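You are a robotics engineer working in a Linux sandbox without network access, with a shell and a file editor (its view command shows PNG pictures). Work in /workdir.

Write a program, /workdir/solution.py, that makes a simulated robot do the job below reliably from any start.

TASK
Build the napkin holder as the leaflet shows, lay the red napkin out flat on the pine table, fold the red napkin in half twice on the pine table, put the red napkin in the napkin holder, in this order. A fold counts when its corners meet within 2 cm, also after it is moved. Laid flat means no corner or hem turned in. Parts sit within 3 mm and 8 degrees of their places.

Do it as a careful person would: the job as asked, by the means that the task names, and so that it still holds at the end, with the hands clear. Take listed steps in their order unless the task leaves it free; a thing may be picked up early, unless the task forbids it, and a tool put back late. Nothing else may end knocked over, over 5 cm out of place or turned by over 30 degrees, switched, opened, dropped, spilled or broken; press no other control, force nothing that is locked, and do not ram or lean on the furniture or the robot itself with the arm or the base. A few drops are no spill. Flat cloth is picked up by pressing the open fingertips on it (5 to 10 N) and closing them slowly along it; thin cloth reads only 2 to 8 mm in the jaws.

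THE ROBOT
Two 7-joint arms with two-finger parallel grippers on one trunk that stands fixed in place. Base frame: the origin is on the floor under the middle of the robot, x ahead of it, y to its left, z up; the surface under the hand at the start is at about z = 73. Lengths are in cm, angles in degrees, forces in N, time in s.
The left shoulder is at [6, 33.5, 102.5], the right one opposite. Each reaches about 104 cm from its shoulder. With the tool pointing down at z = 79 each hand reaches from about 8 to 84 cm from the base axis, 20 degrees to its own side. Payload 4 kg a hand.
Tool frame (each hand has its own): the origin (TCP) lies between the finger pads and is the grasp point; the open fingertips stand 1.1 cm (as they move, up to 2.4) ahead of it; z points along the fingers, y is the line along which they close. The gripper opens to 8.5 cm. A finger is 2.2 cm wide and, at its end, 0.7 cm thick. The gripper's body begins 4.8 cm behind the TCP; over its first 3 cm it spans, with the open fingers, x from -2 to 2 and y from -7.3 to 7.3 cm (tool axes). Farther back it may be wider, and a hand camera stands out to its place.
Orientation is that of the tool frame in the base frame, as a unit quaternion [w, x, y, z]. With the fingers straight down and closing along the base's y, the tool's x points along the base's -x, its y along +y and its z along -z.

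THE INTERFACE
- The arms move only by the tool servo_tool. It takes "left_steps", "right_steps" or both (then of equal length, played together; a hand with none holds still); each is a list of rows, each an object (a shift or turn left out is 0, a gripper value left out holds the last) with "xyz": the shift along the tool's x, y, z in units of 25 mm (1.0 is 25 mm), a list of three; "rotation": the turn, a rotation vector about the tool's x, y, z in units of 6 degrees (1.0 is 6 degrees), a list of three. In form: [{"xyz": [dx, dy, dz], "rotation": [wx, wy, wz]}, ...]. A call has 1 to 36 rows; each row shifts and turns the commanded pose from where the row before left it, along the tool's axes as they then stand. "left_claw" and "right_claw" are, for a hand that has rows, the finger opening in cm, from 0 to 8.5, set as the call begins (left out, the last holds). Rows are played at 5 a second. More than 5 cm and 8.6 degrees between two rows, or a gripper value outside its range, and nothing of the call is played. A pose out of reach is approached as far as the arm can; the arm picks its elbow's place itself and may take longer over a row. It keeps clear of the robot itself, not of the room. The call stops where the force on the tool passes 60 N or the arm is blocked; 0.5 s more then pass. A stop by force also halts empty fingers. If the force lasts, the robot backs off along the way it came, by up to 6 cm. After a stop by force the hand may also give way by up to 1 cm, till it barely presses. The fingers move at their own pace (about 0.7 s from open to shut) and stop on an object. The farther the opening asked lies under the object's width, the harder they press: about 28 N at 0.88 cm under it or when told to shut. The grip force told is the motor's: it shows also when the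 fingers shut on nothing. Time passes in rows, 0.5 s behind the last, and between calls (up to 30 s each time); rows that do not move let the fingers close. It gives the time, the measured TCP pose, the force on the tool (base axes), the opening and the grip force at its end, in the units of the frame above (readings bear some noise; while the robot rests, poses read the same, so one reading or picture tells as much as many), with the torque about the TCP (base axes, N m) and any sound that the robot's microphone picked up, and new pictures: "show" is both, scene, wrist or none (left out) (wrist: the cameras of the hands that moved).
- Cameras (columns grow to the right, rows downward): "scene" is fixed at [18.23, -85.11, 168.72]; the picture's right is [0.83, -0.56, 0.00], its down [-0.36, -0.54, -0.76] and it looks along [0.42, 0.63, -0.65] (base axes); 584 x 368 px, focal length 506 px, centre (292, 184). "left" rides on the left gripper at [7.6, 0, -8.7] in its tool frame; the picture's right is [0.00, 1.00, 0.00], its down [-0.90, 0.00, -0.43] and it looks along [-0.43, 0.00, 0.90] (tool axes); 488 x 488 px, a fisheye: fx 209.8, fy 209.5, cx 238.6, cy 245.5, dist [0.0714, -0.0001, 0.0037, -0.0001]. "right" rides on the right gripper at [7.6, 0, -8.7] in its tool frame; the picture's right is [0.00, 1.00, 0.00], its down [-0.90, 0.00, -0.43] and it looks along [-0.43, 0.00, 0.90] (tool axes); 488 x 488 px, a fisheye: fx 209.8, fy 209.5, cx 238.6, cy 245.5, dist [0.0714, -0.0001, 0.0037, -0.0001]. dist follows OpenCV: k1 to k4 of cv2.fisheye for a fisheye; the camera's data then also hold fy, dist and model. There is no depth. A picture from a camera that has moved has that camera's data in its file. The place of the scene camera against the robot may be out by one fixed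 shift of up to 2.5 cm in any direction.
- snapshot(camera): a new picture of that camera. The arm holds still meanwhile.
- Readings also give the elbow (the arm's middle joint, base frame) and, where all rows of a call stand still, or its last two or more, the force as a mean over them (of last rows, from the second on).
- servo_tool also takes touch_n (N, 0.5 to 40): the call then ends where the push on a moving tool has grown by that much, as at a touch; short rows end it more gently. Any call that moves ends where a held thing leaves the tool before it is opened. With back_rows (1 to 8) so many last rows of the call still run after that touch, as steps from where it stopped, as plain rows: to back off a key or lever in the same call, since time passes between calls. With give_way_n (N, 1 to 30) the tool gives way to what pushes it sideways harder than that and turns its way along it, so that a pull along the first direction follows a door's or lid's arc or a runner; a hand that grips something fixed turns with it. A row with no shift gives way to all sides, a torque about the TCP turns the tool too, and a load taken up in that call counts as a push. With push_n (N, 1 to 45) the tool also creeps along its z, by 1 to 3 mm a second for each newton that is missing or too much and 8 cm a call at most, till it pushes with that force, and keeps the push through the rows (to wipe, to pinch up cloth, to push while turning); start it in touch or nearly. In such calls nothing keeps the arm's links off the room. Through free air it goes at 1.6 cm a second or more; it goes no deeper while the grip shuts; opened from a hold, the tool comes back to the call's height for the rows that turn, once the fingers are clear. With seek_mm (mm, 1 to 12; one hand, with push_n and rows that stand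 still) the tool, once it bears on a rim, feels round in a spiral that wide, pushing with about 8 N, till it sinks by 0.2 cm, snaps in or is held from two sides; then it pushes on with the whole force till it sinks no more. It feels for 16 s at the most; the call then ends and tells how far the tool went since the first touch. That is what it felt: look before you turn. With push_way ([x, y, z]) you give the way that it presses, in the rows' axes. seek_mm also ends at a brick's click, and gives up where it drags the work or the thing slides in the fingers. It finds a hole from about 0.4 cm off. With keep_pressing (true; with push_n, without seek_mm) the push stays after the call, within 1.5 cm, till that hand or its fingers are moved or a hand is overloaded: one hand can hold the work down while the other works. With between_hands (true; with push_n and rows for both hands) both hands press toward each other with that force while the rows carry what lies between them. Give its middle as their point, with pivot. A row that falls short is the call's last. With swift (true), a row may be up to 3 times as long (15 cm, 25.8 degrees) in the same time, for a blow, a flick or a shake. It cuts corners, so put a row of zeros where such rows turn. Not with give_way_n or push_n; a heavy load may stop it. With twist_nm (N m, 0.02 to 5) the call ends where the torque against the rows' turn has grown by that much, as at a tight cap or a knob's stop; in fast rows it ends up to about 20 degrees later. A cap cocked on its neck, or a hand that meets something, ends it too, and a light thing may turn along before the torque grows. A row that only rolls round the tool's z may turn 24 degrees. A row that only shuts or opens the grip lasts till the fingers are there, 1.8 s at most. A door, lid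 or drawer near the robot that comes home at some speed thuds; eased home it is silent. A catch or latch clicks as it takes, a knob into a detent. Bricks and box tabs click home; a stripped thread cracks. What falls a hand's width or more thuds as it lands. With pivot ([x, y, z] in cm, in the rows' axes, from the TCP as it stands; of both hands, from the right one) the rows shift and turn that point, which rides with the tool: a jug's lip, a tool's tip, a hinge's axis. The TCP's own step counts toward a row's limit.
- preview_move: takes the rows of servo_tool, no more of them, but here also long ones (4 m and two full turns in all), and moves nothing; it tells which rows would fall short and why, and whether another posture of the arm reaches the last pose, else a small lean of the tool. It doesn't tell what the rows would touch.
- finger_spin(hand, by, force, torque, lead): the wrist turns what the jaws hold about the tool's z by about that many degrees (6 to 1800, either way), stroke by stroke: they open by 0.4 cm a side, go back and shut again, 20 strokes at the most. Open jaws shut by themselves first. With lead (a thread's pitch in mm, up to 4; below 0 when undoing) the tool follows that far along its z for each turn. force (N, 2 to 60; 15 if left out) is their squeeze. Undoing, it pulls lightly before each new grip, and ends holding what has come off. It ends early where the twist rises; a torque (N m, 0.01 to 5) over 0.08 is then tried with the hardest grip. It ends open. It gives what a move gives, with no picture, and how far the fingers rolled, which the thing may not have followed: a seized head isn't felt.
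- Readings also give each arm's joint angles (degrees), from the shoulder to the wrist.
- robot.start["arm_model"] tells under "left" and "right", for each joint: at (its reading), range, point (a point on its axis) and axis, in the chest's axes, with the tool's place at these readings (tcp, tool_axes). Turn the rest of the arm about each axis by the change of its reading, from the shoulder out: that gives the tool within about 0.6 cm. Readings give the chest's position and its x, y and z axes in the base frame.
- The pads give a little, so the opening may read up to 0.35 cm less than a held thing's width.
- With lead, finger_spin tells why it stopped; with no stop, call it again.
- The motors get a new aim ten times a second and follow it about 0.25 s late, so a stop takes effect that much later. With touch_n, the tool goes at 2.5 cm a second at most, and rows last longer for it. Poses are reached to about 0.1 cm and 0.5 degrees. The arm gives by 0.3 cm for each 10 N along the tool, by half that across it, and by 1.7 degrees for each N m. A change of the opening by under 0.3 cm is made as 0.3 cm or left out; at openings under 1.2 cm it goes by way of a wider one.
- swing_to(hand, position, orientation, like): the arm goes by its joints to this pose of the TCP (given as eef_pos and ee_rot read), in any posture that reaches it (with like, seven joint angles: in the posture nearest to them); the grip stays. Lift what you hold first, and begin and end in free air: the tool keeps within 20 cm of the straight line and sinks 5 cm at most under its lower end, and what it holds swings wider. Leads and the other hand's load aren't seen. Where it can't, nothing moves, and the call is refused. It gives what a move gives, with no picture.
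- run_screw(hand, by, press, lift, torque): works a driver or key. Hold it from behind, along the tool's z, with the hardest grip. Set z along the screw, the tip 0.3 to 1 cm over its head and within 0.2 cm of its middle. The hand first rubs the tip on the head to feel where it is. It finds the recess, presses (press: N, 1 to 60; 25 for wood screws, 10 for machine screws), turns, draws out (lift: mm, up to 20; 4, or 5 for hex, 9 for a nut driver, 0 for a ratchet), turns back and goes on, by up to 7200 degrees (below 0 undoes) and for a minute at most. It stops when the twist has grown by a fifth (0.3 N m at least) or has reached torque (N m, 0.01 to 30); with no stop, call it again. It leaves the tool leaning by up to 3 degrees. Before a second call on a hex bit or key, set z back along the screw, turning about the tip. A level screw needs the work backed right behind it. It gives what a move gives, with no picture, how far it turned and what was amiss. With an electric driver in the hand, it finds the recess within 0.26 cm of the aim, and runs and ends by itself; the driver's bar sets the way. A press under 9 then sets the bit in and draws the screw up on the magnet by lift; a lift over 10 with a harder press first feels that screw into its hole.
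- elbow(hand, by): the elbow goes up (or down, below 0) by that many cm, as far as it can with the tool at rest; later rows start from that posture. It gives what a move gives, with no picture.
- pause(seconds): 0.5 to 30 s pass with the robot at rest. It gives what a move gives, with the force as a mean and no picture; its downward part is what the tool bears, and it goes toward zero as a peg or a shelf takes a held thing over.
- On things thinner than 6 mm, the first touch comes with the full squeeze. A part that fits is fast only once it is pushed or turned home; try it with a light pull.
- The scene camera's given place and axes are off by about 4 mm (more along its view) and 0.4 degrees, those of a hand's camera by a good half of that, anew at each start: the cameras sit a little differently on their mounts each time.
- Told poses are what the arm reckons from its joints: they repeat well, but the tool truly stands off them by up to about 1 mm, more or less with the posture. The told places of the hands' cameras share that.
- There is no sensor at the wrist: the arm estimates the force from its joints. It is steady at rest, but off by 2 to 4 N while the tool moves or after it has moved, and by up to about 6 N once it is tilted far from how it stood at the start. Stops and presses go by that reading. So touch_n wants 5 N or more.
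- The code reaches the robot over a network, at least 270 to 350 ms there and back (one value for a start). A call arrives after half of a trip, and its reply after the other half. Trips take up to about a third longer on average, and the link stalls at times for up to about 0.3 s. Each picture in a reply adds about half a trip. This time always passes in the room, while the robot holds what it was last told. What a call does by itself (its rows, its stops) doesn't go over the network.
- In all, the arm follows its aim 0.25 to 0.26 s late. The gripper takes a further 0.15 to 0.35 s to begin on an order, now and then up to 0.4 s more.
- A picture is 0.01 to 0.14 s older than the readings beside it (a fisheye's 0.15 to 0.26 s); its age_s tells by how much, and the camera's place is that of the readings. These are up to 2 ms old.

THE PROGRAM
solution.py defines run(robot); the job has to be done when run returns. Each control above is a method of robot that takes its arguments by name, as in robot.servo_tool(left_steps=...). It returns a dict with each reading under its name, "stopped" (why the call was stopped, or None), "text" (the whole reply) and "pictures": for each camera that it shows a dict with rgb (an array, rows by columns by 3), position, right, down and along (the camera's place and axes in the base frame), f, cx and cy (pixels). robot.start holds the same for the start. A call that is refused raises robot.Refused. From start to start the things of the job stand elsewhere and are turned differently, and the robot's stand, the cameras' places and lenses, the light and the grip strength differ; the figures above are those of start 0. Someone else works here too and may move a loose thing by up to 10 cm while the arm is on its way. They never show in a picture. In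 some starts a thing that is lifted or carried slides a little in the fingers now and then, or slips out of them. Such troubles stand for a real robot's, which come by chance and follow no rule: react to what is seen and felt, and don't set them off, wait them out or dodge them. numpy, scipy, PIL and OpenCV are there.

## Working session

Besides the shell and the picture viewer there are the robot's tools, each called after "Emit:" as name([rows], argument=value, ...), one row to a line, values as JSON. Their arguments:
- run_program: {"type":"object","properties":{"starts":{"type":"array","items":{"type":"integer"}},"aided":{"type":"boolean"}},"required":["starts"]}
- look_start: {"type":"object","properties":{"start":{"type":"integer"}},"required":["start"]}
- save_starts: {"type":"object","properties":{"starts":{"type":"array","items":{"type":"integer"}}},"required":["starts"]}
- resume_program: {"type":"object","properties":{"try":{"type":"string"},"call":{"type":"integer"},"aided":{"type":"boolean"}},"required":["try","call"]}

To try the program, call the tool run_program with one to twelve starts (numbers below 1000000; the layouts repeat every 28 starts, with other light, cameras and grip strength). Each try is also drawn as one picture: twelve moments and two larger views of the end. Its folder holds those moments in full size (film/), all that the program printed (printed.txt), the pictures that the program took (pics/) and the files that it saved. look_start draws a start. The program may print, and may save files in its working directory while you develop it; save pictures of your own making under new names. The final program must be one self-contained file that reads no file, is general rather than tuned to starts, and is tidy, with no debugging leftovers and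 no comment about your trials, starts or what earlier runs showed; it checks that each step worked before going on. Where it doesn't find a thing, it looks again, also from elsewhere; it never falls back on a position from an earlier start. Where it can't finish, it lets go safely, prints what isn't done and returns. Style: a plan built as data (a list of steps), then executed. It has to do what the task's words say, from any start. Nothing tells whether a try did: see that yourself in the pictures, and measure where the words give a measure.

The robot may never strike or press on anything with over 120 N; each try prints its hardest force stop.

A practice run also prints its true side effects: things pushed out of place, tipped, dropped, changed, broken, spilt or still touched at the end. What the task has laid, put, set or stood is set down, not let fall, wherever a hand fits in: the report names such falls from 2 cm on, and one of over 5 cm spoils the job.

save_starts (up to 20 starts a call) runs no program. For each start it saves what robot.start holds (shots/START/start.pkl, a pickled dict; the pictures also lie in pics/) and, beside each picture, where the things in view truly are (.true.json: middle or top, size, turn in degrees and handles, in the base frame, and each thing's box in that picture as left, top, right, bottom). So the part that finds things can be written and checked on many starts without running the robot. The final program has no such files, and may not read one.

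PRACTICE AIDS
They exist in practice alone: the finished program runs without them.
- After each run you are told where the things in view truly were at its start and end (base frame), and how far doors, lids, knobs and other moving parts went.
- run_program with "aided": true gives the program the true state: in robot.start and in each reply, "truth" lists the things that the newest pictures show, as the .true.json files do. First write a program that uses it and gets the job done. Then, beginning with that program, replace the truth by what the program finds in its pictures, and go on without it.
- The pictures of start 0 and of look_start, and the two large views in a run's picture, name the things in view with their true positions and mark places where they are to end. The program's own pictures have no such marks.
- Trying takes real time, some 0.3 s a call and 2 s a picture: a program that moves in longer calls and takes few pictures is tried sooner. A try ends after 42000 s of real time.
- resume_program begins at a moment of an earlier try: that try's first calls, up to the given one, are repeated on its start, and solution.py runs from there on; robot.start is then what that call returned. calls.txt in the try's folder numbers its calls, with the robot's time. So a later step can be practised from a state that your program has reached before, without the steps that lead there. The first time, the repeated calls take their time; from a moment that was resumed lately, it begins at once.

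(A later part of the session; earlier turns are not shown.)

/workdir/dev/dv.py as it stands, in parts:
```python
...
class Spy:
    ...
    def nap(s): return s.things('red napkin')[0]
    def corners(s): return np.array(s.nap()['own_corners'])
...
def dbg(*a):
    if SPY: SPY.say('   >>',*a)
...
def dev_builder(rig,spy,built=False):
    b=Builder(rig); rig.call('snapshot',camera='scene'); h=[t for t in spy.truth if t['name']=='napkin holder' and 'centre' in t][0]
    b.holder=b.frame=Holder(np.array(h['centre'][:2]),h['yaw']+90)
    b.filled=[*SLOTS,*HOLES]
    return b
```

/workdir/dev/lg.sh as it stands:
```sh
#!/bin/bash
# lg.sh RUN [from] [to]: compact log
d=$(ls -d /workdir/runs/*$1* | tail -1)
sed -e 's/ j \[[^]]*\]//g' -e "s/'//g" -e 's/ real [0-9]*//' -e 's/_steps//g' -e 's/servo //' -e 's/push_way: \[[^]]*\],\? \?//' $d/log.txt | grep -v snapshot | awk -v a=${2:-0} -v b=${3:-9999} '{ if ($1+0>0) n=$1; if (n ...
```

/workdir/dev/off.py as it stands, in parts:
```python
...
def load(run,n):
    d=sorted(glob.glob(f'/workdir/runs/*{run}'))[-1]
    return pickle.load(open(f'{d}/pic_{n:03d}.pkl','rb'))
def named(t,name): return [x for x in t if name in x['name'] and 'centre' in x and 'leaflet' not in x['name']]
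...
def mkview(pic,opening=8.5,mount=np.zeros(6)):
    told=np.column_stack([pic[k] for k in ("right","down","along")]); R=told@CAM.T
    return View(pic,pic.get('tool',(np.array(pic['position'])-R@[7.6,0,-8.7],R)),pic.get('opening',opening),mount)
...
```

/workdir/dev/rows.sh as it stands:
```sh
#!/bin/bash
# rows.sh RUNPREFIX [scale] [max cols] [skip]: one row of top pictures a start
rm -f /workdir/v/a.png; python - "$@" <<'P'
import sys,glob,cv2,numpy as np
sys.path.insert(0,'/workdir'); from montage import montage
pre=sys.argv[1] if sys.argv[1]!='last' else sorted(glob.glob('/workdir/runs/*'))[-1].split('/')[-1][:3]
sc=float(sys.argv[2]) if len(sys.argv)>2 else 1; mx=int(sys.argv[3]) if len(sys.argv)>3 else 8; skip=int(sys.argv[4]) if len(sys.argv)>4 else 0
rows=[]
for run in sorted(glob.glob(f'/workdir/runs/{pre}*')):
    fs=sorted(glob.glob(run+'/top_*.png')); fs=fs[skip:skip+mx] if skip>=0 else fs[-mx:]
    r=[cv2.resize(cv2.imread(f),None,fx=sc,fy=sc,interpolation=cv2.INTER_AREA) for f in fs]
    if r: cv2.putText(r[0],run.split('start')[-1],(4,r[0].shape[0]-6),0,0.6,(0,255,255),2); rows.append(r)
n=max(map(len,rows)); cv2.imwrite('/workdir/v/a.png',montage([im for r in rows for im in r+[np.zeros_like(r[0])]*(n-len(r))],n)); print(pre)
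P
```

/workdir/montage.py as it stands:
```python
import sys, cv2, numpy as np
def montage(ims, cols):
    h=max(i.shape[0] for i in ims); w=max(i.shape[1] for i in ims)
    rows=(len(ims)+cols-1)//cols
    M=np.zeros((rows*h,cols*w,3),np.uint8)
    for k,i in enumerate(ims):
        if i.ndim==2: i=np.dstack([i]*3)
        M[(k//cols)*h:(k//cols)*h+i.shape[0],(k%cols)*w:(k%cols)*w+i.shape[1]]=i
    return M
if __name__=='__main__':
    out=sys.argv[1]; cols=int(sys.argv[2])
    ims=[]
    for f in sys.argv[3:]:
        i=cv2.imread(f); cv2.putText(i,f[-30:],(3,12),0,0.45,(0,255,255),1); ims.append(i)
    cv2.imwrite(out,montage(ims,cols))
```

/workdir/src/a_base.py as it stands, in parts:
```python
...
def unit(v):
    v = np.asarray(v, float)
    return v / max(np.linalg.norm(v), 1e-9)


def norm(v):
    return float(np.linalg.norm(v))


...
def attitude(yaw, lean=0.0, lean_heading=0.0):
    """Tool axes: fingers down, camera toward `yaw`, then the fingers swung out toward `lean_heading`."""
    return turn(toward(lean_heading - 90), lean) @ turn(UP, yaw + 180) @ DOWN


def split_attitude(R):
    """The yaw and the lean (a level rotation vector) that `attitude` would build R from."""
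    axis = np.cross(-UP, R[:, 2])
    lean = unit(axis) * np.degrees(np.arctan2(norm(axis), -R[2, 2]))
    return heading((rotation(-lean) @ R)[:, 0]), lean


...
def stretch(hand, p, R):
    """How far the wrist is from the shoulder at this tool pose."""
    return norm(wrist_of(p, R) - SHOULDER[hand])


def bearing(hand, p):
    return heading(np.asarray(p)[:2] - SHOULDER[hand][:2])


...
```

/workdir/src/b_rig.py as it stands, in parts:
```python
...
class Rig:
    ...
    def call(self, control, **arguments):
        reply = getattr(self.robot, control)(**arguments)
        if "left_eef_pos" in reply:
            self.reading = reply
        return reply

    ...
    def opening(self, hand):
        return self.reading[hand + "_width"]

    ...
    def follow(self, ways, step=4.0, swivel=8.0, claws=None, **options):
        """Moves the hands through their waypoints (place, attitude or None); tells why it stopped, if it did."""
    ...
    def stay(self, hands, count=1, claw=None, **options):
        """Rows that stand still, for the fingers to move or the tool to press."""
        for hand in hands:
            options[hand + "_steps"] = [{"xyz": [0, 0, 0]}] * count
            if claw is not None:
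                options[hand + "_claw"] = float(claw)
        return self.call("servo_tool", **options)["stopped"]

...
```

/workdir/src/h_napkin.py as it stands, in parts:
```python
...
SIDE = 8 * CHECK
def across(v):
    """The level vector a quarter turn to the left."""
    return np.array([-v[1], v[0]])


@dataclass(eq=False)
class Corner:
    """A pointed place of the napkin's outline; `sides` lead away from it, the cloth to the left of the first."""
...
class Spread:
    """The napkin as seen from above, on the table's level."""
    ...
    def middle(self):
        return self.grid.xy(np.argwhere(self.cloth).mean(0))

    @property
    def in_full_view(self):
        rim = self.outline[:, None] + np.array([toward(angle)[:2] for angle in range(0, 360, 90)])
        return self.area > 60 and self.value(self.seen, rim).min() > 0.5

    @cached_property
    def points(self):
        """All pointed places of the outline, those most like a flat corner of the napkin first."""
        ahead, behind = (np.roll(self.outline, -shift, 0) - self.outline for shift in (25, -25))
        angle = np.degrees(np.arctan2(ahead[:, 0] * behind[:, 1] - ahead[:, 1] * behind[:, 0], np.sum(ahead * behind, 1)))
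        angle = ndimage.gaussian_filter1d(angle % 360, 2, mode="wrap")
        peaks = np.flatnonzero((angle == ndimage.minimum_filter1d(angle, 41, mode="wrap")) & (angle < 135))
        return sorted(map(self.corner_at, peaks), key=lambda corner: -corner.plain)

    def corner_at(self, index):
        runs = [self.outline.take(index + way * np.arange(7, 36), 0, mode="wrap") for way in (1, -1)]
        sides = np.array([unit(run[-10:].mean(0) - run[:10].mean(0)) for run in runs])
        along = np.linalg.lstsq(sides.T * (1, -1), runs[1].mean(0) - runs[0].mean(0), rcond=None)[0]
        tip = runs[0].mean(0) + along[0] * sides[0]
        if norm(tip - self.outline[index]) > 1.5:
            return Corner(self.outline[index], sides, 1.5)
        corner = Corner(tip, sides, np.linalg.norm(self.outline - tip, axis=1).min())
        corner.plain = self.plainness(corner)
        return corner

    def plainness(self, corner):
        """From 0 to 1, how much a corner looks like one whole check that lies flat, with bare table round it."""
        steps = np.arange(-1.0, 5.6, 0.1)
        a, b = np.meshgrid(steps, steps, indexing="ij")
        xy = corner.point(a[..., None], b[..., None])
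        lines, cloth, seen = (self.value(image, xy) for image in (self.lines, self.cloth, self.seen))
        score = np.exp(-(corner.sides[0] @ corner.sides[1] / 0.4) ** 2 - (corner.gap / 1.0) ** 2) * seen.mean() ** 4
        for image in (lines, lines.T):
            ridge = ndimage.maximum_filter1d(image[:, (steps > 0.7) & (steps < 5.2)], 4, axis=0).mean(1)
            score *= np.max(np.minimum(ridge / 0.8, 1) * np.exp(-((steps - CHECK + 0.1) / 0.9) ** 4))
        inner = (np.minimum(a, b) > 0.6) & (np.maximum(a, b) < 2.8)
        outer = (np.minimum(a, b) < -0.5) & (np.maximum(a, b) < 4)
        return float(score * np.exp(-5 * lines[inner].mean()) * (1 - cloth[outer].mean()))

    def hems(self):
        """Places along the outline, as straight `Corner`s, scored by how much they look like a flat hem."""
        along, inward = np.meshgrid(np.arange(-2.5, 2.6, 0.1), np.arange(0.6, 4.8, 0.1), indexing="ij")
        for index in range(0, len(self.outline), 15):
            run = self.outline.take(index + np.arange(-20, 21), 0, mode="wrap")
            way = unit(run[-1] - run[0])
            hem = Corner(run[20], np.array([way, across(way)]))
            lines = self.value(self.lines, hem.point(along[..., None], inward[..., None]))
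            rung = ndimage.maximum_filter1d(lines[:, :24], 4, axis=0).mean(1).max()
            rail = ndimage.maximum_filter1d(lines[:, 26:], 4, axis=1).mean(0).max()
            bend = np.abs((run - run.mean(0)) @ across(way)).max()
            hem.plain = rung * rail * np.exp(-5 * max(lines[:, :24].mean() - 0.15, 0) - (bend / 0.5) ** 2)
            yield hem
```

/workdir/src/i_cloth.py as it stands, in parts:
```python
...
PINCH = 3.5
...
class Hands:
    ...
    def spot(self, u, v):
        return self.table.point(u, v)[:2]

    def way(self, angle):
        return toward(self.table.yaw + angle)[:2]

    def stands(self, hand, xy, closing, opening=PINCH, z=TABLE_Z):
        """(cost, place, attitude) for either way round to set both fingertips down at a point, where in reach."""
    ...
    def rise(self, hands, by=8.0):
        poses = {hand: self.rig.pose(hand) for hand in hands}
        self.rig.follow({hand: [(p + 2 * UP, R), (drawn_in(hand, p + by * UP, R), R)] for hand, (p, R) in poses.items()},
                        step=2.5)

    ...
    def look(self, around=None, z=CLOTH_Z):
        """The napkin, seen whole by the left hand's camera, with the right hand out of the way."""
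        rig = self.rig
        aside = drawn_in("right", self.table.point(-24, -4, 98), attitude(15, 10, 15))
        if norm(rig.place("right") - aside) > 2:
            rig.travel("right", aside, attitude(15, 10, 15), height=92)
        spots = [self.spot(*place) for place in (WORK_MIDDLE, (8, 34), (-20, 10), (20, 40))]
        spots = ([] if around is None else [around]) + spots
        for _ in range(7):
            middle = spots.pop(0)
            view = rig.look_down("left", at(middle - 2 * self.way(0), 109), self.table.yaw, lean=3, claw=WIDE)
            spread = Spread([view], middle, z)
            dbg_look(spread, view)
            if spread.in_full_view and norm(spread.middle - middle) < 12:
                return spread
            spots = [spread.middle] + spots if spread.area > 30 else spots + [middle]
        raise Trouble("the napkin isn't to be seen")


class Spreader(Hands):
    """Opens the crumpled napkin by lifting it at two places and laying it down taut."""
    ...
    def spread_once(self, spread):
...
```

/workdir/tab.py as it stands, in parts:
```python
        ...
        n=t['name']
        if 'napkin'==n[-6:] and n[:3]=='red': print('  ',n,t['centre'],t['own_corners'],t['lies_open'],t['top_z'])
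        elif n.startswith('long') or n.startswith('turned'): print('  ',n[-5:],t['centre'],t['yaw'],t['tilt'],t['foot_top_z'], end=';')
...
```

View /workdir/v/a.png

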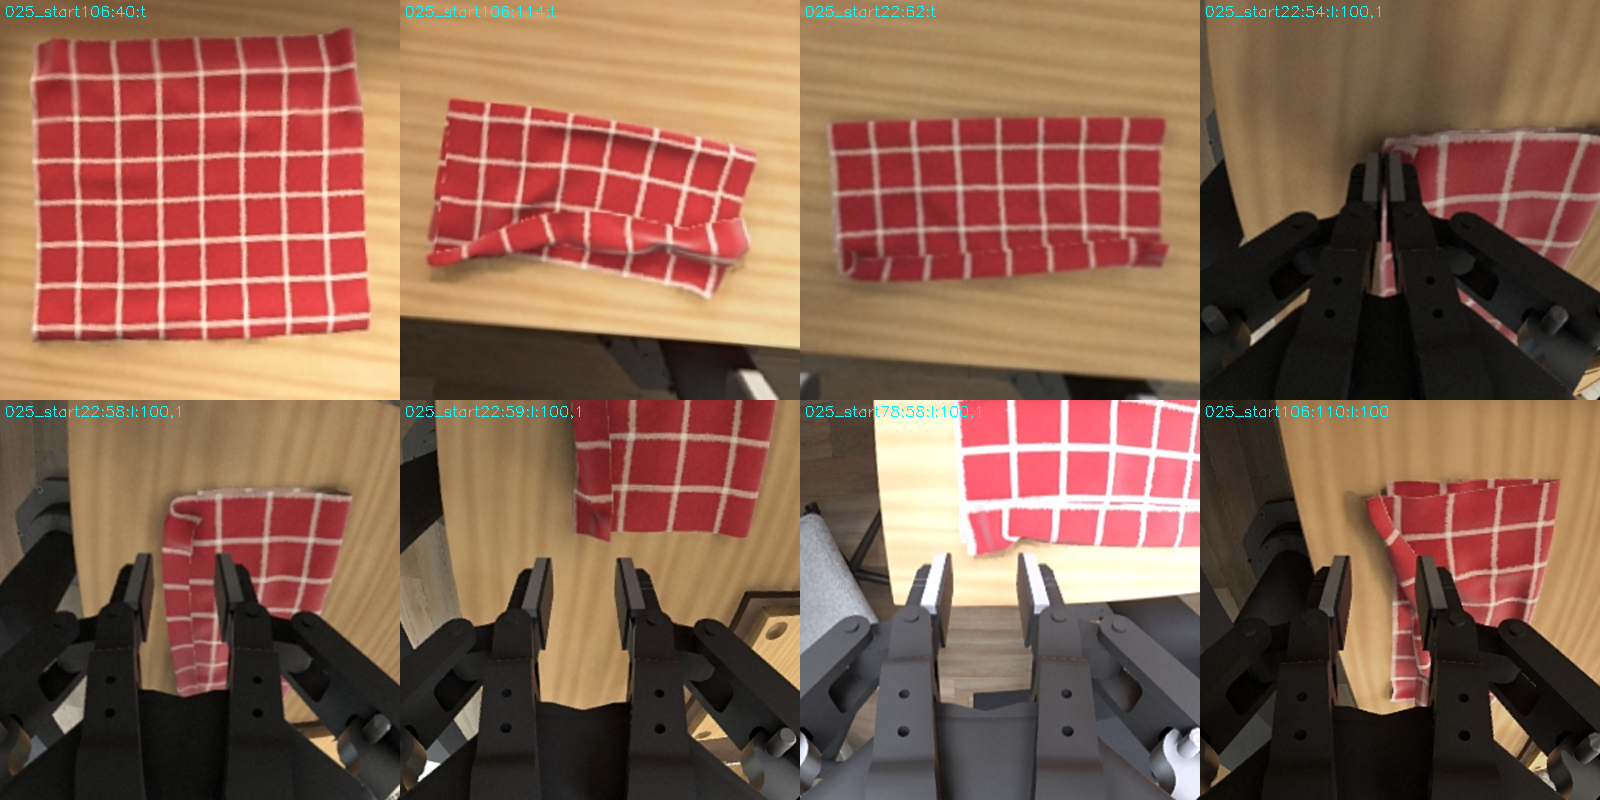

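```bash
cd /workdir; sed -i 's/at(middle - 2 \* self.way(0), 109), self.table.yaw, lean=3/at(middle - self.way(0), 110), self.table.yaw, lean=7/' src/i_cloth.py
cat > solution.py <<'P'
exec(open('/workdir/dev/off.py').read())
import os
V=int(os.getcwd().split('start')[-1])//28
def run(robot):
    global SPY
    SPY=spy=Spy(robot); rig=Rig(spy); b=dev_builder(rig,spy)
    rig.follow({'left':[PARK['left']],'right':[([50,-15,99],attitude(15,15,15))]})
    s=Spreader(rig,b)
    sp=s.look(s.spot(8,34))
    for k in range(4):
        s.spread_once(sp); sp=s.look()
        if sp.area>0.92*SIDE**2: break
    def note(tag): rig.call('snapshot',camera='scene'); dbg(tag,spy.n,spy.corners().tolist(),[np.round(tip(h),1).tolist() for h in HANDS])
    def tip(h): p,R=rig.pose(h); return p+2.45*R[:,2]
    def sides():
        c=spy.corners()[:,:2]; m=c.mean(0); far=sorted(c,key=lambda q:-(q-m)@s.way(0))
        return [dict(zip(HANDS,sorted(x,key=lambda q:-q[1]))) for x in (far[:2],far[2:])]
    def pose(h,q):
        for lean in range(0,64,2):
            R=attitude(Y[h],lean,bearing(h,q)); p=q-2.45*R[:,2]
            if stretch(h,p,R)<70.5: break
        return p,R
    def go(*pts,**o): dbg(rig.follow({h:[pose(h,q[h]) for q in pts] for h in HANDS},**o))
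    F,N=sides(); d=unit(sum(N.values())-sum(F.values())); W={h:across(d)*np.sign(across(d)@(F[OTHER[h]]-F[h])) for h in HANDS}; Y={}
    def pinch(P,C,op=PINCH):
        for h in HANDS:
            _,p,R=s.stands(h,P(h),C(h),op)[0]; Y[h]=split_attitude(R)[0]; dbg('pinch',s.pinch(h,p,R,op),rig.opening(h))
        note('pinched')
    def carry(E):
        P0={h:tip(h) for h in HANDS}
        go(*[{h:P0[h]+(at(E(h),73.7)-P0[h])*t+z*28*UP for h in HANDS} for t,z in ((0.08,0.15),(0.3,0.35),(0.5,0.42))],step=1.2); note('mid')
        go(*[{h:P0[h]+(at(E(h),73.7)-P0[h])*t+z*28*UP for h in HANDS} for t,z in ((0.7,0.35),(0.93,0.12),(1,0))],step=1.2); note('held')
    def free():
        rig.stay(HANDS,5,claw=3.0); s.rise(HANDS); s.look()
    def lift_lay():
        P0={h:tip(h) for h in HANDS}; Q=lambda u,z:{h:at(P0[h][:2]+u*d,z) for h in HANDS}
        go(Q(0,92),step=1.2); note('hang'); go(Q(-10,92),step=1.2); rig.stay(HANDS,5)
        go(Q(-7,87),Q(-1,84),Q(6,78),Q(12,73.8),step=1.2); note('held'); free()
    if V==0:
        pinch(lambda h:F[h]+1.3*d+2.4*W[h],lambda h:W[h])
        P0={h:tip(h) for h in HANDS}; Q=lambda u,z:{h:at(P0[h][:2]+u*d,z) for h in HANDS}
        go(Q(10,107),step=1.5); note('hang'); go(Q(-5,107),step=1.5); rig.stay(HANDS,5)
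        go(Q(-1,103),Q(8,98),Q(22,84),step=1.5); note('half')
        c=spy.corners(); low=dict(zip(HANDS,sorted(sorted(c,key=lambda q:q[2])[:2],key=lambda q:-q[1])))
        E=lambda u,z:{h:at(low[h][:2]+(u+1.3)*d+2.6*W[h],z) for h in HANDS}
        go(E(14,85),E(8,83),E(2,77),E(0,73.7),step=1.2); note('held'); free()
    if V==1:
        pinch(lambda h:(F[h]+N[h])/2+1.3*W[h],lambda h:d,4.4); lift_lay()
    if V==2:
        pinch(lambda h:F[h]+2.1*d+1.3*W[h],lambda h:d); carry(lambda h:N[h]-5*d+1.3*W[h]); free()
        pinch(lambda h:(F[h]+N[h])/2+2.3*d+1.3*W[h],lambda h:d); lift_lay()
    if V==3:
        pinch(lambda h:F[h]+1.1*d+1.1*W[h],lambda h:unit(d+W[h])); carry(lambda h:N[h]-2*d+1.5*W[h]); free()
    if V==4:
        pinch(lambda h:F[h]-0.5*d+2.4*W[h],lambda h:W[h]); carry(lambda h:N[h]+2.4*W[h]); free()
    if V==5:
        pinch(lambda h:F[h]+0.6*d+1.0*W[h],lambda h:d); carry(lambda h:N[h]-2*d+1.0*W[h]); free()
P
```

```text
(no output)
```

Emit:
run_program(starts=[2,30,58,86,114,142], aided=true)

```text
start 2: the program ran to its end; ended at 154 s after 62 calls; force stops 0; side effects: none; picture: runs/026_start2/film.png
truly, at the start (base frame, cm): napkin holder middle [66.6, -3.2, 75.0], turned -95.0 degrees; long picket fence middle [68.8, -38.4, 75.1], turned 155.0 degrees; long picket fence middle [72.0, -26.5, 76.3], turned -95.0 degrees; long picket fence middle [62.9, -23.1, 76.3], turned -149.0 degrees; turned green tree middle [76.7, -29.4, 77.4], turned 173.0 degrees; turned green tree middle [58.9, -40.7, 74.3], turned -136.0 degrees; turned green tree middle [54.4, -19.4, 77.4], turned -122.0 degrees; turned green tree middle [54.9, -27.3, 77.4], turned 177.0 degrees; red napkin middle [85.5, 27.2, 74.5], its own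 corners [[88.8, 30.2, 73.1], [92.7, 23.7, 73.5], [87.0, 14.4, 73.2], [76.0, 36.8, 73.1]], 35% lying open; pine table top [62.4, -24.5, 73.0], turned -95.0 degrees; napkin holder top [66.6, -3.2, 75.8], turned -95.0 degrees; brown project board middle [65.9, -11.4, 73.6], turned -95.0 degrees
truly, at the end (base frame, cm): napkin holder middle [66.6, -3.2, 75.0], turned -95.0 degrees; long picket fence middle [68.8, -38.4, 75.1], turned 155.0 degrees; long picket fence middle [72.0, -26.5, 76.3], turned -95.0 degrees; long picket fence middle [62.9, -23.1, 76.3], turned -149.0 degrees; turned green tree middle [76.7, -29.4, 77.4], turned 173.0 degrees; turned green tree middle [58.9, -40.7, 74.3], turned -136.0 degrees; turned green tree middle [54.4, -19.4, 77.4], turned -122.0 degrees; turned green tree middle [54.9, -27.3, 77.4], turned 177.0 degrees; red napkin middle [52.3, 35.7, 73.2], its own corners [[60.6, 50.8, 73.1], [60.4, 49.3, 73.5], [58.6, 22.1, 73.2], [59.0, 20.1, 73.1]], 50% lying open; pine table top [62.4, -24.5, 73.0], turned -95.0 degrees; napkin holder top [66.6, -3.2, 75.8], turned -95.0 degrees; brown project board middle [65.9, -11.4, 73.6], turned -95.0 degrees

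start 30: the program ran to its end; ended at 148 s after 60 calls; force stops 0; side effects: none; picture: runs/026_start30/film.png
truly, at the start (base frame, cm): napkin holder middle [66.6, -3.2, 75.0], turned -95.0 degrees; long picket fence middle [68.8, -38.4, 75.1], turned 155.0 degrees; long picket fence middle [72.0, -26.5, 76.3], turned -95.0 degrees; long picket fence middle [62.9, -23.1, 76.3], turned -149.0 degrees; turned green tree middle [76.7, -29.4, 77.4], turned 173.0 degrees; turned green tree middle [58.9, -40.7, 74.3], turned -136.0 degrees; turned green tree middle [54.4, -19.4, 77.4], turned -122.0 degrees; turned green tree middle [54.9, -27.3, 77.4], turned 177.0 degrees; red napkin middle [85.5, 27.2, 74.5], its own corners [[88.8, 30.2, 73.1], [92.7, 23.7, 73.5], [87.0, 14.4, 73.2], [76.0, 36.8, 73.1]], 35% lying open; pine table top [62.4, -24.5, 73.0], turned -95.0 degrees; napkin holder top [66.6, -3.2, 75.8], turned -95.0 degrees; brown project board middle [65.9, -11.4, 73.6], turned -95.0 degrees; green t-shirt middle [72.1, -62.3, 76.3], its own corners (two of the hem, then the upper outer ends) [[65.5, -62.4, 73.1], [70.4, -62.3, 73.1], [74.6, -72.5, 73.1], [67.3, -54.6, 73.1]], the middle of its top edge [79.8, -64.3, 73.2], 19% lying open
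truly, at the end (base frame, cm): napkin holder middle [66.6, -3.2, 75.0], turned -95.0 degrees; long picket fence middle [68.8, -38.4, 75.1], turned 155.0 degrees; long picket fence middle [72.0, -26.5, 76.3], turned -95.0 degrees; long picket fence middle [62.9, -23.1, 76.3], turned -149.0 degrees; turned green tree middle [76.7, -29.4, 77.4], turned 173.0 degrees; turned green tree middle [58.9, -40.7, 74.3], turned -136.0 degrees; turned green tree middle [54.4, -19.4, 77.4], turned -122.0 degrees; turned green tree middle [54.9, -27.3, 77.4], turned 177.0 degrees; red napkin middle [48.5, 35.1, 73.2], its own corners [[56.1, 50.5, 73.1], [56.3, 50.3, 73.9], [55.0, 19.2, 73.2], [54.7, 19.5, 73.1]], 49% lying open; pine table top [62.4, -24.5, 73.0], turned -95.0 degrees; napkin holder top [66.6, -3.2, 75.8], turned -95.0 degrees; brown project board middle [65.9, -11.4, 73.6], turned -95.0 degrees

start 58: the program ran to its end; ended at 213 s after 90 calls; force stops 0; side effects: none; picture: runs/026_start58/film.png
truly, at the start (base frame, cm): napkin holder middle [66.6, -3.2, 75.0], turned -95.0 degrees; long picket fence middle [68.8, -38.4, 75.1], turned 155.0 degrees; long picket fence middle [72.0, -26.5, 76.3], turned -95.0 degrees; long picket fence middle [62.9, -23.1, 76.3], turned -149.0 degrees; turned green tree middle [76.7, -29.4, 77.4], turned 173.0 degrees; turned green tree middle [58.9, -40.7, 74.3], turned -136.0 degrees; turned green tree middle [54.4, -19.4, 77.4], turned -122.0 degrees; turned green tree middle [54.9, -27.3, 77.4], turned 177.0 degrees; red napkin middle [85.5, 27.2, 74.5], its own corners [[88.8, 30.2, 73.1], [92.7, 23.7, 73.5], [87.0, 14.4, 73.2], [76.0, 36.8, 73.1]], 35% lying open; pine table top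 [62.4, -24.5, 73.0], turned -95.0 degrees; napkin holder top [66.6, -3.2, 75.8], turned -95.0 degrees; brown project board middle [65.9, -11.4, 73.6], turned -95.0 degrees
truly, at the end (base frame, cm): napkin holder middle [66.6, -3.2, 75.0], turned -95.0 degrees; long picket fence middle [68.8, -38.4, 75.1], turned 155.0 degrees; long picket fence middle [72.0, -26.5, 76.3], turned -95.0 degrees; long picket fence middle [62.9, -23.1, 76.3], turned -149.0 degrees; turned green tree middle [76.7, -29.4, 77.4], turned 173.0 degrees; turned green tree middle [58.9, -40.7, 74.3], turned -136.0 degrees; turned green tree middle [54.4, -19.4, 77.4], turned -122.0 degrees; turned green tree middle [54.9, -27.3, 77.4], turned 177.0 degrees; red napkin middle [42.7, 35.1, 73.5], its own corners [[49.3, 50.5, 73.2], [46.8, 48.2, 73.1], [46.0, 18.2, 73.1], [46.9, 19.8, 73.1]], 35% lying open; pine table top [62.4, -24.5, 73.0], turned -95.0 degrees; napkin holder top [66.6, -3.2, 75.8], turned -95.0 degrees; brown project board middle [65.9, -11.4, 73.6], turned -95.0 degrees

start 86: the program ran to its end; ended at 127 s after 58 calls; force stops 0; side effects: none; picture: runs/026_start86/film.png
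truly, at the start (base frame, cm): napkin holder middle [66.6, -3.2, 75.0], turned -95.0 degrees; long picket fence middle [68.8, -38.4, 75.1], turned 155.0 degrees; long picket fence middle [72.0, -26.5, 76.3], turned -95.0 degrees; long picket fence middle [62.9, -23.1, 76.3], turned -149.0 degrees; turned green tree middle [76.7, -29.4, 77.4], turned 173.0 degrees; turned green tree middle [58.9, -40.7, 74.3], turned -136.0 degrees; turned green tree middle [54.4, -19.4, 77.4], turned -122.0 degrees; turned green tree middle [54.9, -27.3, 77.4], turned 177.0 degrees; red napkin middle [85.5, 27.2, 74.5], its own corners [[88.8, 30.2, 73.1], [92.7, 23.7, 73.5], [87.0, 14.4, 73.2], [76.0, 36.8, 73.1]], 35% lying open; pine table top [62.4, -24.5, 73.0], turned -95.0 degrees; napkin holder top [66.6, -3.2, 75.8], turned -95.0 degrees; brown project board middle [65.9, -11.4, 73.6], turned -95.0 degrees
truly, at the end (base frame, cm): napkin holder middle [66.6, -3.2, 75.0], turned -95.0 degrees; long picket fence middle [68.8, -38.4, 75.1], turned 155.0 degrees; long picket fence middle [72.0, -26.5, 76.3], turned -95.0 degrees; long picket fence middle [62.9, -23.1, 76.3], turned -149.0 degrees; turned green tree middle [76.7, -29.4, 77.4], turned 173.0 degrees; turned green tree middle [58.9, -40.7, 74.3], turned -136.0 degrees; turned green tree middle [54.4, -19.4, 77.4], turned -122.0 degrees; turned green tree middle [54.9, -27.3, 77.4], turned 177.0 degrees; red napkin middle [48.0, 36.9, 73.4], its own corners [[36.7, 49.4, 73.7], [38.4, 49.5, 73.4], [63.7, 35.2, 73.3], [41.9, 18.9, 73.1]], 57% lying open; pine table top [62.4, -24.5, 73.0], turned -95.0 degrees; napkin holder top [66.6, -3.2, 75.8], turned -95.0 degrees; brown project board middle [65.9,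 -11.4, 73.6], turned -95.0 degrees

start 114: the program ran to its end; ended at 130 s after 58 calls; force stops 0; side effects: none; picture: runs/026_start114/film.png
truly, at the start (base frame, cm): napkin holder middle [66.6, -3.2, 75.0], turned -95.0 degrees; long picket fence middle [68.8, -38.4, 75.1], turned 155.0 degrees; long picket fence middle [72.0, -26.5, 76.3], turned -95.0 degrees; long picket fence middle [62.9, -23.1, 76.3], turned -149.0 degrees; turned green tree middle [76.7, -29.4, 77.4], turned 173.0 degrees; turned green tree middle [58.9, -40.7, 74.3], turned -136.0 degrees; turned green tree middle [54.4, -19.4, 77.4], turned -122.0 degrees; turned green tree middle [54.9, -27.3, 77.4], turned 177.0 degrees; red napkin middle [85.5, 27.2, 74.5], its own corners [[88.8, 30.2, 73.1], [92.7, 23.7, 73.5], [87.0, 14.4, 73.2], [76.0, 36.8, 73.1]], 35% lying open; pine table top [62.4, -24.5, 73.0], turned -95.0 degrees; napkin holder top [66.6, -3.2, 75.8], turned -95.0 degrees; brown project board middle [65.9, -11.4, 73.6], turned -95.0 degrees; green t-shirt middle [72.1, -62.3, 76.3], its own corners (two of the hem, then the upper outer ends) [[65.5, -62.4, 73.1], [70.4, -62.3, 73.1], [74.6, -72.5, 73.1], [67.3, -54.6, 73.1]], the middle of its top edge [79.8, -64.3, 73.2], 19% lying open
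truly, at the end (base frame, cm): napkin holder middle [66.6, -3.2, 75.0], turned -95.0 degrees; long picket fence middle [68.8, -38.4, 75.1], turned 155.0 degrees; long picket fence middle [72.0, -26.5, 76.3], turned -95.0 degrees; long picket fence middle [62.9, -23.1, 76.3], turned -149.0 degrees; turned green tree middle [76.7, -29.4, 77.4], turned 173.0 degrees; turned green tree middle [58.9, -40.7, 74.3], turned -136.0 degrees; turned green tree middle [54.4, -19.4, 77.4], turned -122.0 degrees; turned green tree middle [54.9, -27.3, 77.4], turned 177.0 degrees; red napkin middle [38.1, 37.4, 73.2], its own corners [[35.4, 52.7, 73.8], [30.7, 25.0, 74.0], [30.6, 23.0, 73.1], [35.6, 53.2, 73.1]], 49% lying open; pine table top [62.4, -24.5, 73.0], turned -95.0 degrees; napkin holder top [66.6, -3.2, 75.8], turned -95.0 degrees; brown project board middle [65.9, -11.4, 73.6], turned -95.0 degrees

start 142: the program ran to its end; ended at 139 s after 58 calls; force stops 0; side effects: none; picture: runs/026_start142/film.png
truly, at the start (base frame, cm): napkin holder middle [66.6, -3.1, 75.0], turned -95.0 degrees; long picket fence middle [68.8, -38.3, 75.1], turned 155.0 degrees; long picket fence middle [72.0, -26.5, 76.3], turned -95.0 degrees; long picket fence middle [62.9, -23.1, 76.3], turned -149.0 degrees; turned green tree middle [76.7, -29.4, 77.4], turned 173.0 degrees; turned green tree middle [58.9, -40.7, 74.3], turned -136.0 degrees; turned green tree middle [54.4, -19.4, 77.4], turned -122.0 degrees; turned green tree middle [54.9, -27.3, 77.4], turned 177.0 degrees; red napkin middle [85.5, 27.3, 74.5], its own corners [[88.8, 30.2, 73.1], [92.7, 23.7, 73.5], [87.0, 14.4, 73.2], [76.0, 36.9, 73.1]], 35% lying open; pine table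 top [62.5, -24.5, 73.0], turned -95.0 degrees; napkin holder top [66.6, -3.1, 75.8], turned -95.0 degrees; brown project board middle [65.9, -11.4, 73.6], turned -95.0 degrees
truly, at the end (base frame, cm): napkin holder middle [66.6, -3.1, 75.0], turned -95.0 degrees; long picket fence middle [68.8, -38.3, 75.1], turned 155.0 degrees; long picket fence middle [72.0, -26.5, 76.3], turned -95.0 degrees; long picket fence middle [62.9, -23.1, 76.3], turned -149.0 degrees; turned green tree middle [76.7, -29.4, 77.4], turned 173.0 degrees; turned green tree middle [58.9, -40.7, 74.3], turned -136.0 degrees; turned green tree middle [54.4, -19.4, 77.4], turned -122.0 degrees; turned green tree middle [54.9, -27.3, 77.4], turned 177.0 degrees; red napkin middle [46.8, 35.7, 73.2], its own corners [[39.3, 51.1, 73.2], [39.6, 50.5, 74.4], [39.4, 20.4, 73.4], [40.5, 20.0, 73.1]], 48% lying open; pine table top [62.5, -24.5, 73.0], turned -95.0 degrees; napkin holder top [66.6, -3.1, 75.8], turned -95.0 degrees; brown project board middle [65.9, -11.4, 73.6], turned -95.0 degrees
```

```bash
cd /workdir; dev/rows.sh last 0.7 3 -1; python -c "
import cv2,numpy as np
a=cv2.imread('v/a.png'); h=a.shape[0]//2; cv2.imwrite('v/a.png',np.hstack([a[:h],a[h:2*h]]))"; for s in 2 30 58 86 114 142; do echo == $s; W=170 dev/lg.sh 026_start$s | grep '>>' | grep -v None | sed -n '/pinch/,$p' | tr -d ' ' | cut -c3-; done
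```

```text
026
== 2
pinchTrue0.19
pinchTrue0.19
pinched49[[38.0,51.0,74.0],[68.7,48.8,73.1],[68.0,22.8,73.2],[37.9,20.4,73.1]][[67.5,47.6,73.5],[67.0,22.9,73.6]]
hang51[[56.6,51.3,80.2],[58.7,48.4,105.9],[57.9,23.4,106.1],[54.1,20.8,80.8]][[57.5,47.9,107.2],[57.0,23.2,106.8]]
half55[[60.7,50.6,73.1],[46.6,48.8,82.8],[45.6,23.5,83.0],[58.8,20.1,73.1]][[45.4,48.3,84.0],[45.0,23.5,83.9]]
held57[[60.6,50.9,73.1],[60.4,49.1,73.4],[58.1,22.9,73.1],[59.0,20.0,73.1]][[59.4,47.9,73.7],[57.5,22.9,73.8]]
look[[60.6,50.8,73.1],[60.4,49.3,73.5],[58.6,22.1,73.2],[59.0,20.1,73.1]]0.5top74.7sides1.627.32.030.7diag28.829.2
== 30
pinchTrue0.23
pinchTrue0.2
pinched49[[40.2,50.9,74.1],[68.0,50.1,73.1],[66.3,18.9,73.1],[38.8,20.3,73.2]][[53.9,48.8,73.5],[52.8,22.0,73.7]]
hang51[[53.5,50.3,77.6],[54.3,50.2,77.8],[53.9,20.5,77.8],[51.9,20.2,77.9]][[53.9,48.9,91.9],[52.8,22.2,92.0]]
held55[[56.0,50.5,73.1],[56.2,50.4,73.9],[54.9,19.1,73.1],[54.6,19.5,73.1]][[41.9,49.1,73.8],[40.7,22.3,73.8]]
look[[56.1,50.5,73.1],[56.3,50.3,73.9],[55.0,19.2,73.2],[54.7,19.5,73.1]]0.49top75.3sides0.831.10.431.0diag31.330.9
== 58
pinchTrue0.2
pinchTrue0.2
pinched59[[40.0,51.2,74.1],[68.3,50.1,73.1],[67.4,19.0,73.1],[38.7,20.8,73.1]][[67.1,48.8,73.6],[66.2,22.2,73.8]]
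mid61[[40.6,51.0,74.1],[56.0,50.4,84.3],[55.4,18.6,85.9],[38.2,20.9,73.1]][[55.1,49.0,85.4],[54.2,21.8,85.5]]
held63[[40.4,51.1,74.0],[44.5,50.4,73.2],[43.4,18.5,74.3],[38.1,20.8,73.1]][[43.2,49.1,73.8],[42.2,21.6,73.7]]
look[[40.4,51.0,74.0],[45.2,49.7,73.3],[43.4,18.9,73.8],[38.1,20.8,73.1]]0.48top75.4sides5.030.95.730.3diag32.229.8
pinchTrue0.24
pinchTrue0.24
pinched79[[41.9,51.8,73.7],[46.0,49.8,73.7],[45.8,19.4,73.7],[40.7,20.7,73.1]][[51.4,49.0,73.7],[50.4,21.4,73.6]]
hang81[[51.0,50.9,81.8],[49.8,49.4,79.3],[47.2,19.3,82.7],[49.6,20.3,82.0]][[51.4,49.0,92.0],[50.5,21.3,92.1]]
held85[[49.2,50.5,73.2],[46.9,48.2,73.1],[45.9,18.2,73.1],[46.8,19.7,73.1]][[39.3,49.2,74.0],[38.3,21.7,73.9]]
look[[49.3,50.5,73.2],[46.8,48.2,73.1],[46.0,18.2,73.1],[46.9,19.8,73.1]]0.35top75.4sides3.430.01.830.8diag32.528.4
== 86
pinchTrue0.19
pinchFalse0.0
pinched49[[39.7,49.5,73.9],[68.0,49.4,74.1],[71.4,20.6,73.3],[40.9,18.8,73.1]][[68.2,49.2,73.5],[69.3,22.0,73.5]]
stoppedinrow1(righthand):theheldthingleftthetool;thecommandedposeisnowthemeasuredone
mid51[[39.7,49.5,73.9],[67.7,49.4,74.8],[71.7,20.8,73.2],[40.9,18.8,73.1]][[67.8,49.2,74.2],[68.9,22.0,74.1]]
held53[[37.4,49.8,73.2],[40.0,48.3,74.3],[64.4,34.5,73.2],[41.9,18.9,73.1]][[40.1,48.1,73.7],[41.1,20.3,73.6]]
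look[[36.7,49.4,73.7],[38.4,49.5,73.4],[63.7,35.2,73.3],[41.9,18.9,73.1]]0.57top75.4sides1.729.127.230.9diag30.530.8
== 114
pinchTrue0.24
pinchTrue0.16
pinched49[[65.8,47.2,73.1],[62.2,20.6,73.4],[31.3,23.0,73.4],[35.4,52.9,73.1]][[65.5,46.3,73.6],[62.9,20.6,73.9]]
mid51[[50.5,49.2,84.5],[46.3,23.0,85.5],[31.2,23.1,73.4],[35.4,52.8,73.1]][[50.3,48.5,85.4],[47.1,23.0,85.6]]
held53[[35.2,51.8,73.3],[30.3,25.3,73.8],[30.6,23.0,73.3],[35.5,53.1,73.1]][[34.8,50.8,73.7],[31.1,25.3,73.8]]
look[[35.4,52.7,73.8],[30.7,25.0,74.0],[30.6,23.0,73.1],[35.6,53.2,73.1]]0.49top75.3sides28.12.230.60.9diag30.128.6
== 142
pinchTrue0.2
pinchTrue0.2
pinched49[[39.9,51.2,73.4],[68.5,50.5,73.7],[68.7,21.7,73.7],[40.4,19.9,73.1]][[68.5,49.8,73.7],[68.5,22.4,73.8]]
mid51[[39.5,51.1,73.4],[54.4,50.3,85.4],[54.6,20.9,85.8],[40.5,20.0,73.1]][[54.3,49.7,85.4],[54.6,21.5,85.6]]
held53[[39.3,51.1,73.1],[40.6,50.2,73.7],[40.6,19.8,73.9],[40.5,20.0,73.0]][[40.5,49.5,73.7],[40.5,20.4,73.7]]
look[[39.3,51.1,73.2],[39.6,50.5,74.4],[39.4,20.4,73.4],[40.5,20.0,73.1]]0.48top74.4sides1.430.11.231.1diag30.730.5
```

View /workdir/v/a.png

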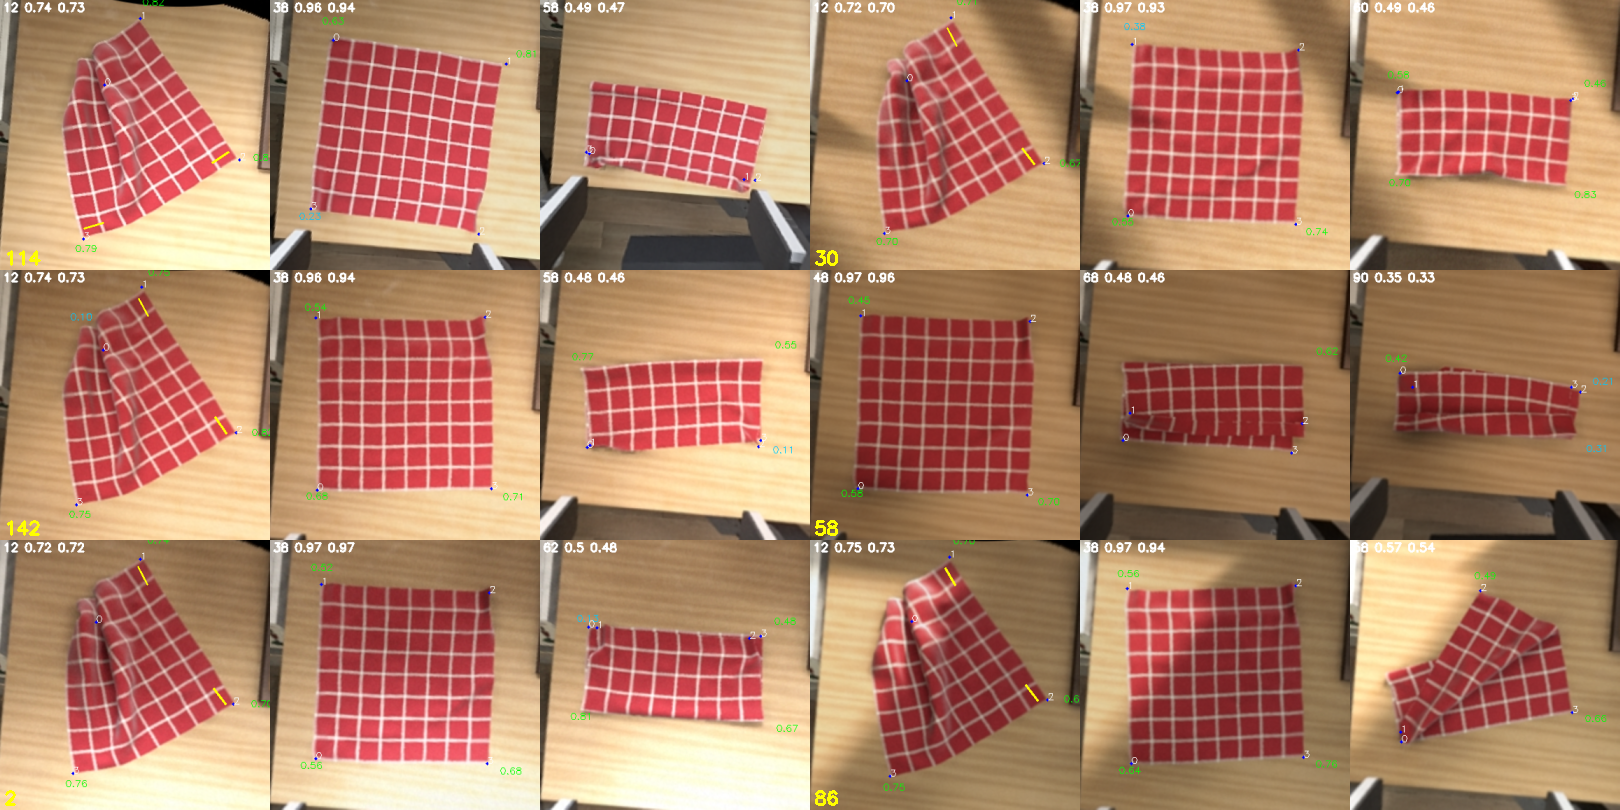

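```bash
cd /workdir; python - <<'P'
s=open('src/h_napkin.py').read()
s=s.replace('''    def hems(self):''','''    @cached_property
    def box(self):
        """The corners, anticlockwise, of the four straight lines that best follow the outline."""
        box = cv2.boxPoints(cv2.minAreaRect(np.float32(self.outline))).astype(float)
        for _ in range(2):
            ways = [unit(side) for side in np.roll(box, -1, 0) - box]
            nearest = np.argmin([np.abs((self.outline - start) @ across(way)) for start, way in zip(box, ways)], 0)
            if np.bincount(nearest, minlength=4).min() < 20:
                break
            lines = [cv2.fitLine(np.float32(self.outline[nearest == k]) * 5, cv2.DIST_HUBER, 0, 0.01, 0.01).reshape(2, 2)
                     for k in range(4)]
            box = np.array([crossing(*lines[k - 1], *lines[k]) for k in range(4)]) / 5
        return box

    @property
    def lengths(self):
        return np.linalg.norm(np.roll(self.box, -1, 0) - self.box, axis=1)

    @property
    def dents(self):
        """For each corner of the box, how far the outline near it strays from the box."""
        box = np.float32(self.box)
        strays = np.abs([cv2.pointPolygonTest(box, point, True) for point in self.outline.tolist()])
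        distances = np.linalg.norm(self.outline - self.box[:, None], axis=-1)
        return np.maximum(distances.min(1), (strays * (distances == distances.min(0))).max(1))

    def hems(self):''')
s=s.replace('''@dataclass(eq=False)
class Corner:''','''def crossing(way, point, other_way, other_point):
    """Where two level lines meet."""
    return point + way * np.linalg.lstsq(np.column_stack([way, -other_way]), other_point - point, rcond=None)[0][0]


@dataclass(eq=False)
class Corner:''')
s=s.replace('''        along = np.linalg.lstsq(sides.T * (1, -1), runs[1].mean(0) - runs[0].mean(0), rcond=None)[0]
        tip = runs[0].mean(0) + along[0] * sides[0]
''','''        tip = crossing(sides[0], runs[0].mean(0), sides[1], runs[1].mean(0))
''')
open('src/h_napkin.py','w').write(s)
P
cat > dev/t_n3.py <<'P'
exec(open('/workdir/dev/off.py').read())
for pre in sys.argv[1:]:
  for f in sorted(glob.glob(f'/workdir/runs/{pre}*/top_*.png')):
    pics,t=pickle.load(open(f.replace('top_','pic_').replace('png','pkl'),'rb')); nap=named(t,'red napkin')[0]
    p=[p for c,p in pics.items() if c!='scene'][0]; sp=Spread([mkview(p)],nap['centre'][:2])
    if sp.dents.max()>2.5: continue
    c=np.array(nap['own_corners']); d=lambda a,b:round(norm(c[a]-c[b]),1)
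    print(f[14:17],f.split('start')[1][:-4].replace('/top_',':'),nap['lies_open'],round(sp.area/SIDE**2,2),np.round(sp.lengths,1),np.round(sp.dents,1),'true',d(0,1),d(1,2),d(2,3),d(3,0),nap['top_z'])
P
python dev/t_n3.py 025 026
```

```text
025 106:040 0.89 0.9 [31.3 28.3 30.1 28.3] [0.3 0.6 0.7 0.4] true 25.6 30.3 25.7 30.7 73.9
025 106:066 0.88 0.9 [27.2 30.4 28.8 31.4] [0.5 1.3 0.4 0.4] true 25.9 29.8 25.6 30.9 74.0
025 106:092 0.83 0.84 [26.4 28.5 31.3 28. ] [1.3 0.5 0.5 0.8] true 23.6 30.9 26.4 26.3 75.7
025 106:114 0.42 0.42 [13.4 29.4 14.3 28.6] [1.  0.5 0.6 2. ] true 25.0 1.5 29.5 8.0 75.6
025 22:040 0.97 0.94 [30.8 30.1 29.2 30.4] [0.5 0.4 0.7 0.4] true 30.7 29.9 31.2 31.1 74.2
025 22:062 0.48 0.47 [30.1 13.9 31.1 15.5] [1.  0.6 0.5 0.3] true 2.1 29.3 2.3 30.8 75.4
025 50:040 0.96 0.94 [31.  29.9 29.3 30.7] [0.6 0.4 0.7 1.9] true 31.0 27.5 30.9 31.0 74.2
025 78:040 0.96 0.97 [29.8 31.  31.4 30.2] [0.5 0.3 0.7 0.4] true 31.0 30.5 30.9 31.2 74.2
025 78:062 0.44 0.44 [14.3 31.8 13.1 29.7] [0.3 0.5 0.4 1. ] true 29.5 3.0 30.7 2.8 74.7
026 114:038 0.96 0.94 [29.5 30.6 30.8 29.6] [0.6 0.3 0.6 0.5] true 31.1 30.8 30.4 30.4 74.1
026 114:058 0.49 0.47 [15.7 31.4 14.3 29.1] [0.3 0.6 0.5 1. ] true 28.1 2.2 30.6 0.9 75.3
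026 142:038 0.96 0.94 [30.8 29.4 30.1 30.4] [0.4 0.4 1.  0.2] true 30.7 30.2 30.6 31.1 74.3
026 142:058 0.48 0.46 [29.7 14.5 31.3 14.9] [1.  0.4 0.3 0.5] true 1.4 30.1 1.2 31.1 74.4
026 2:038 0.97 0.97 [30.1 30.5 31.1 31. ] [0.5 0.9 0.3 0.5] true 31.2 30.0 30.5 30.6 74.6
026 2:062 0.5 0.48 [15.  30.5 15.1 31.4] [0.5 0.3 0.6 0.4] true 1.6 27.3 2.0 30.7 74.7
026 30:038 0.97 0.93 [29.8 29.9 30.1 30.3] [0.4 0.9 0.3 0.5] true 30.7 29.8 31.2 30.2 74.2
026 30:060 0.49 0.46 [14.8 30.4 15.  29.3] [1.  0.3 0.6 0.9] true 0.8 31.1 0.4 31.0 75.3
026 58:048 0.97 0.96 [30.1 30.2 30.7 30.7] [0.4 0.7 0.2 0.5] true 30.9 30.3 31.0 30.3 74.1
026 58:068 0.48 0.46 [14.7 31.  13.3 32.3] [2.  0.4 0.7 0.6] true 5.0 30.9 5.7 30.3 75.4
026 58:090 0.35 0.33 [ 8.9 32.2 12.  31.2] [0.5 0.7 2.1 0.5] true 3.4 30.0 1.8 30.8 75.4
026 86:038 0.97 0.94 [30.8 29.9 29.8 30.4] [0.4 0.4 0.7 0.4] true 31.2 30.2 30.6 30.8 74.3
```

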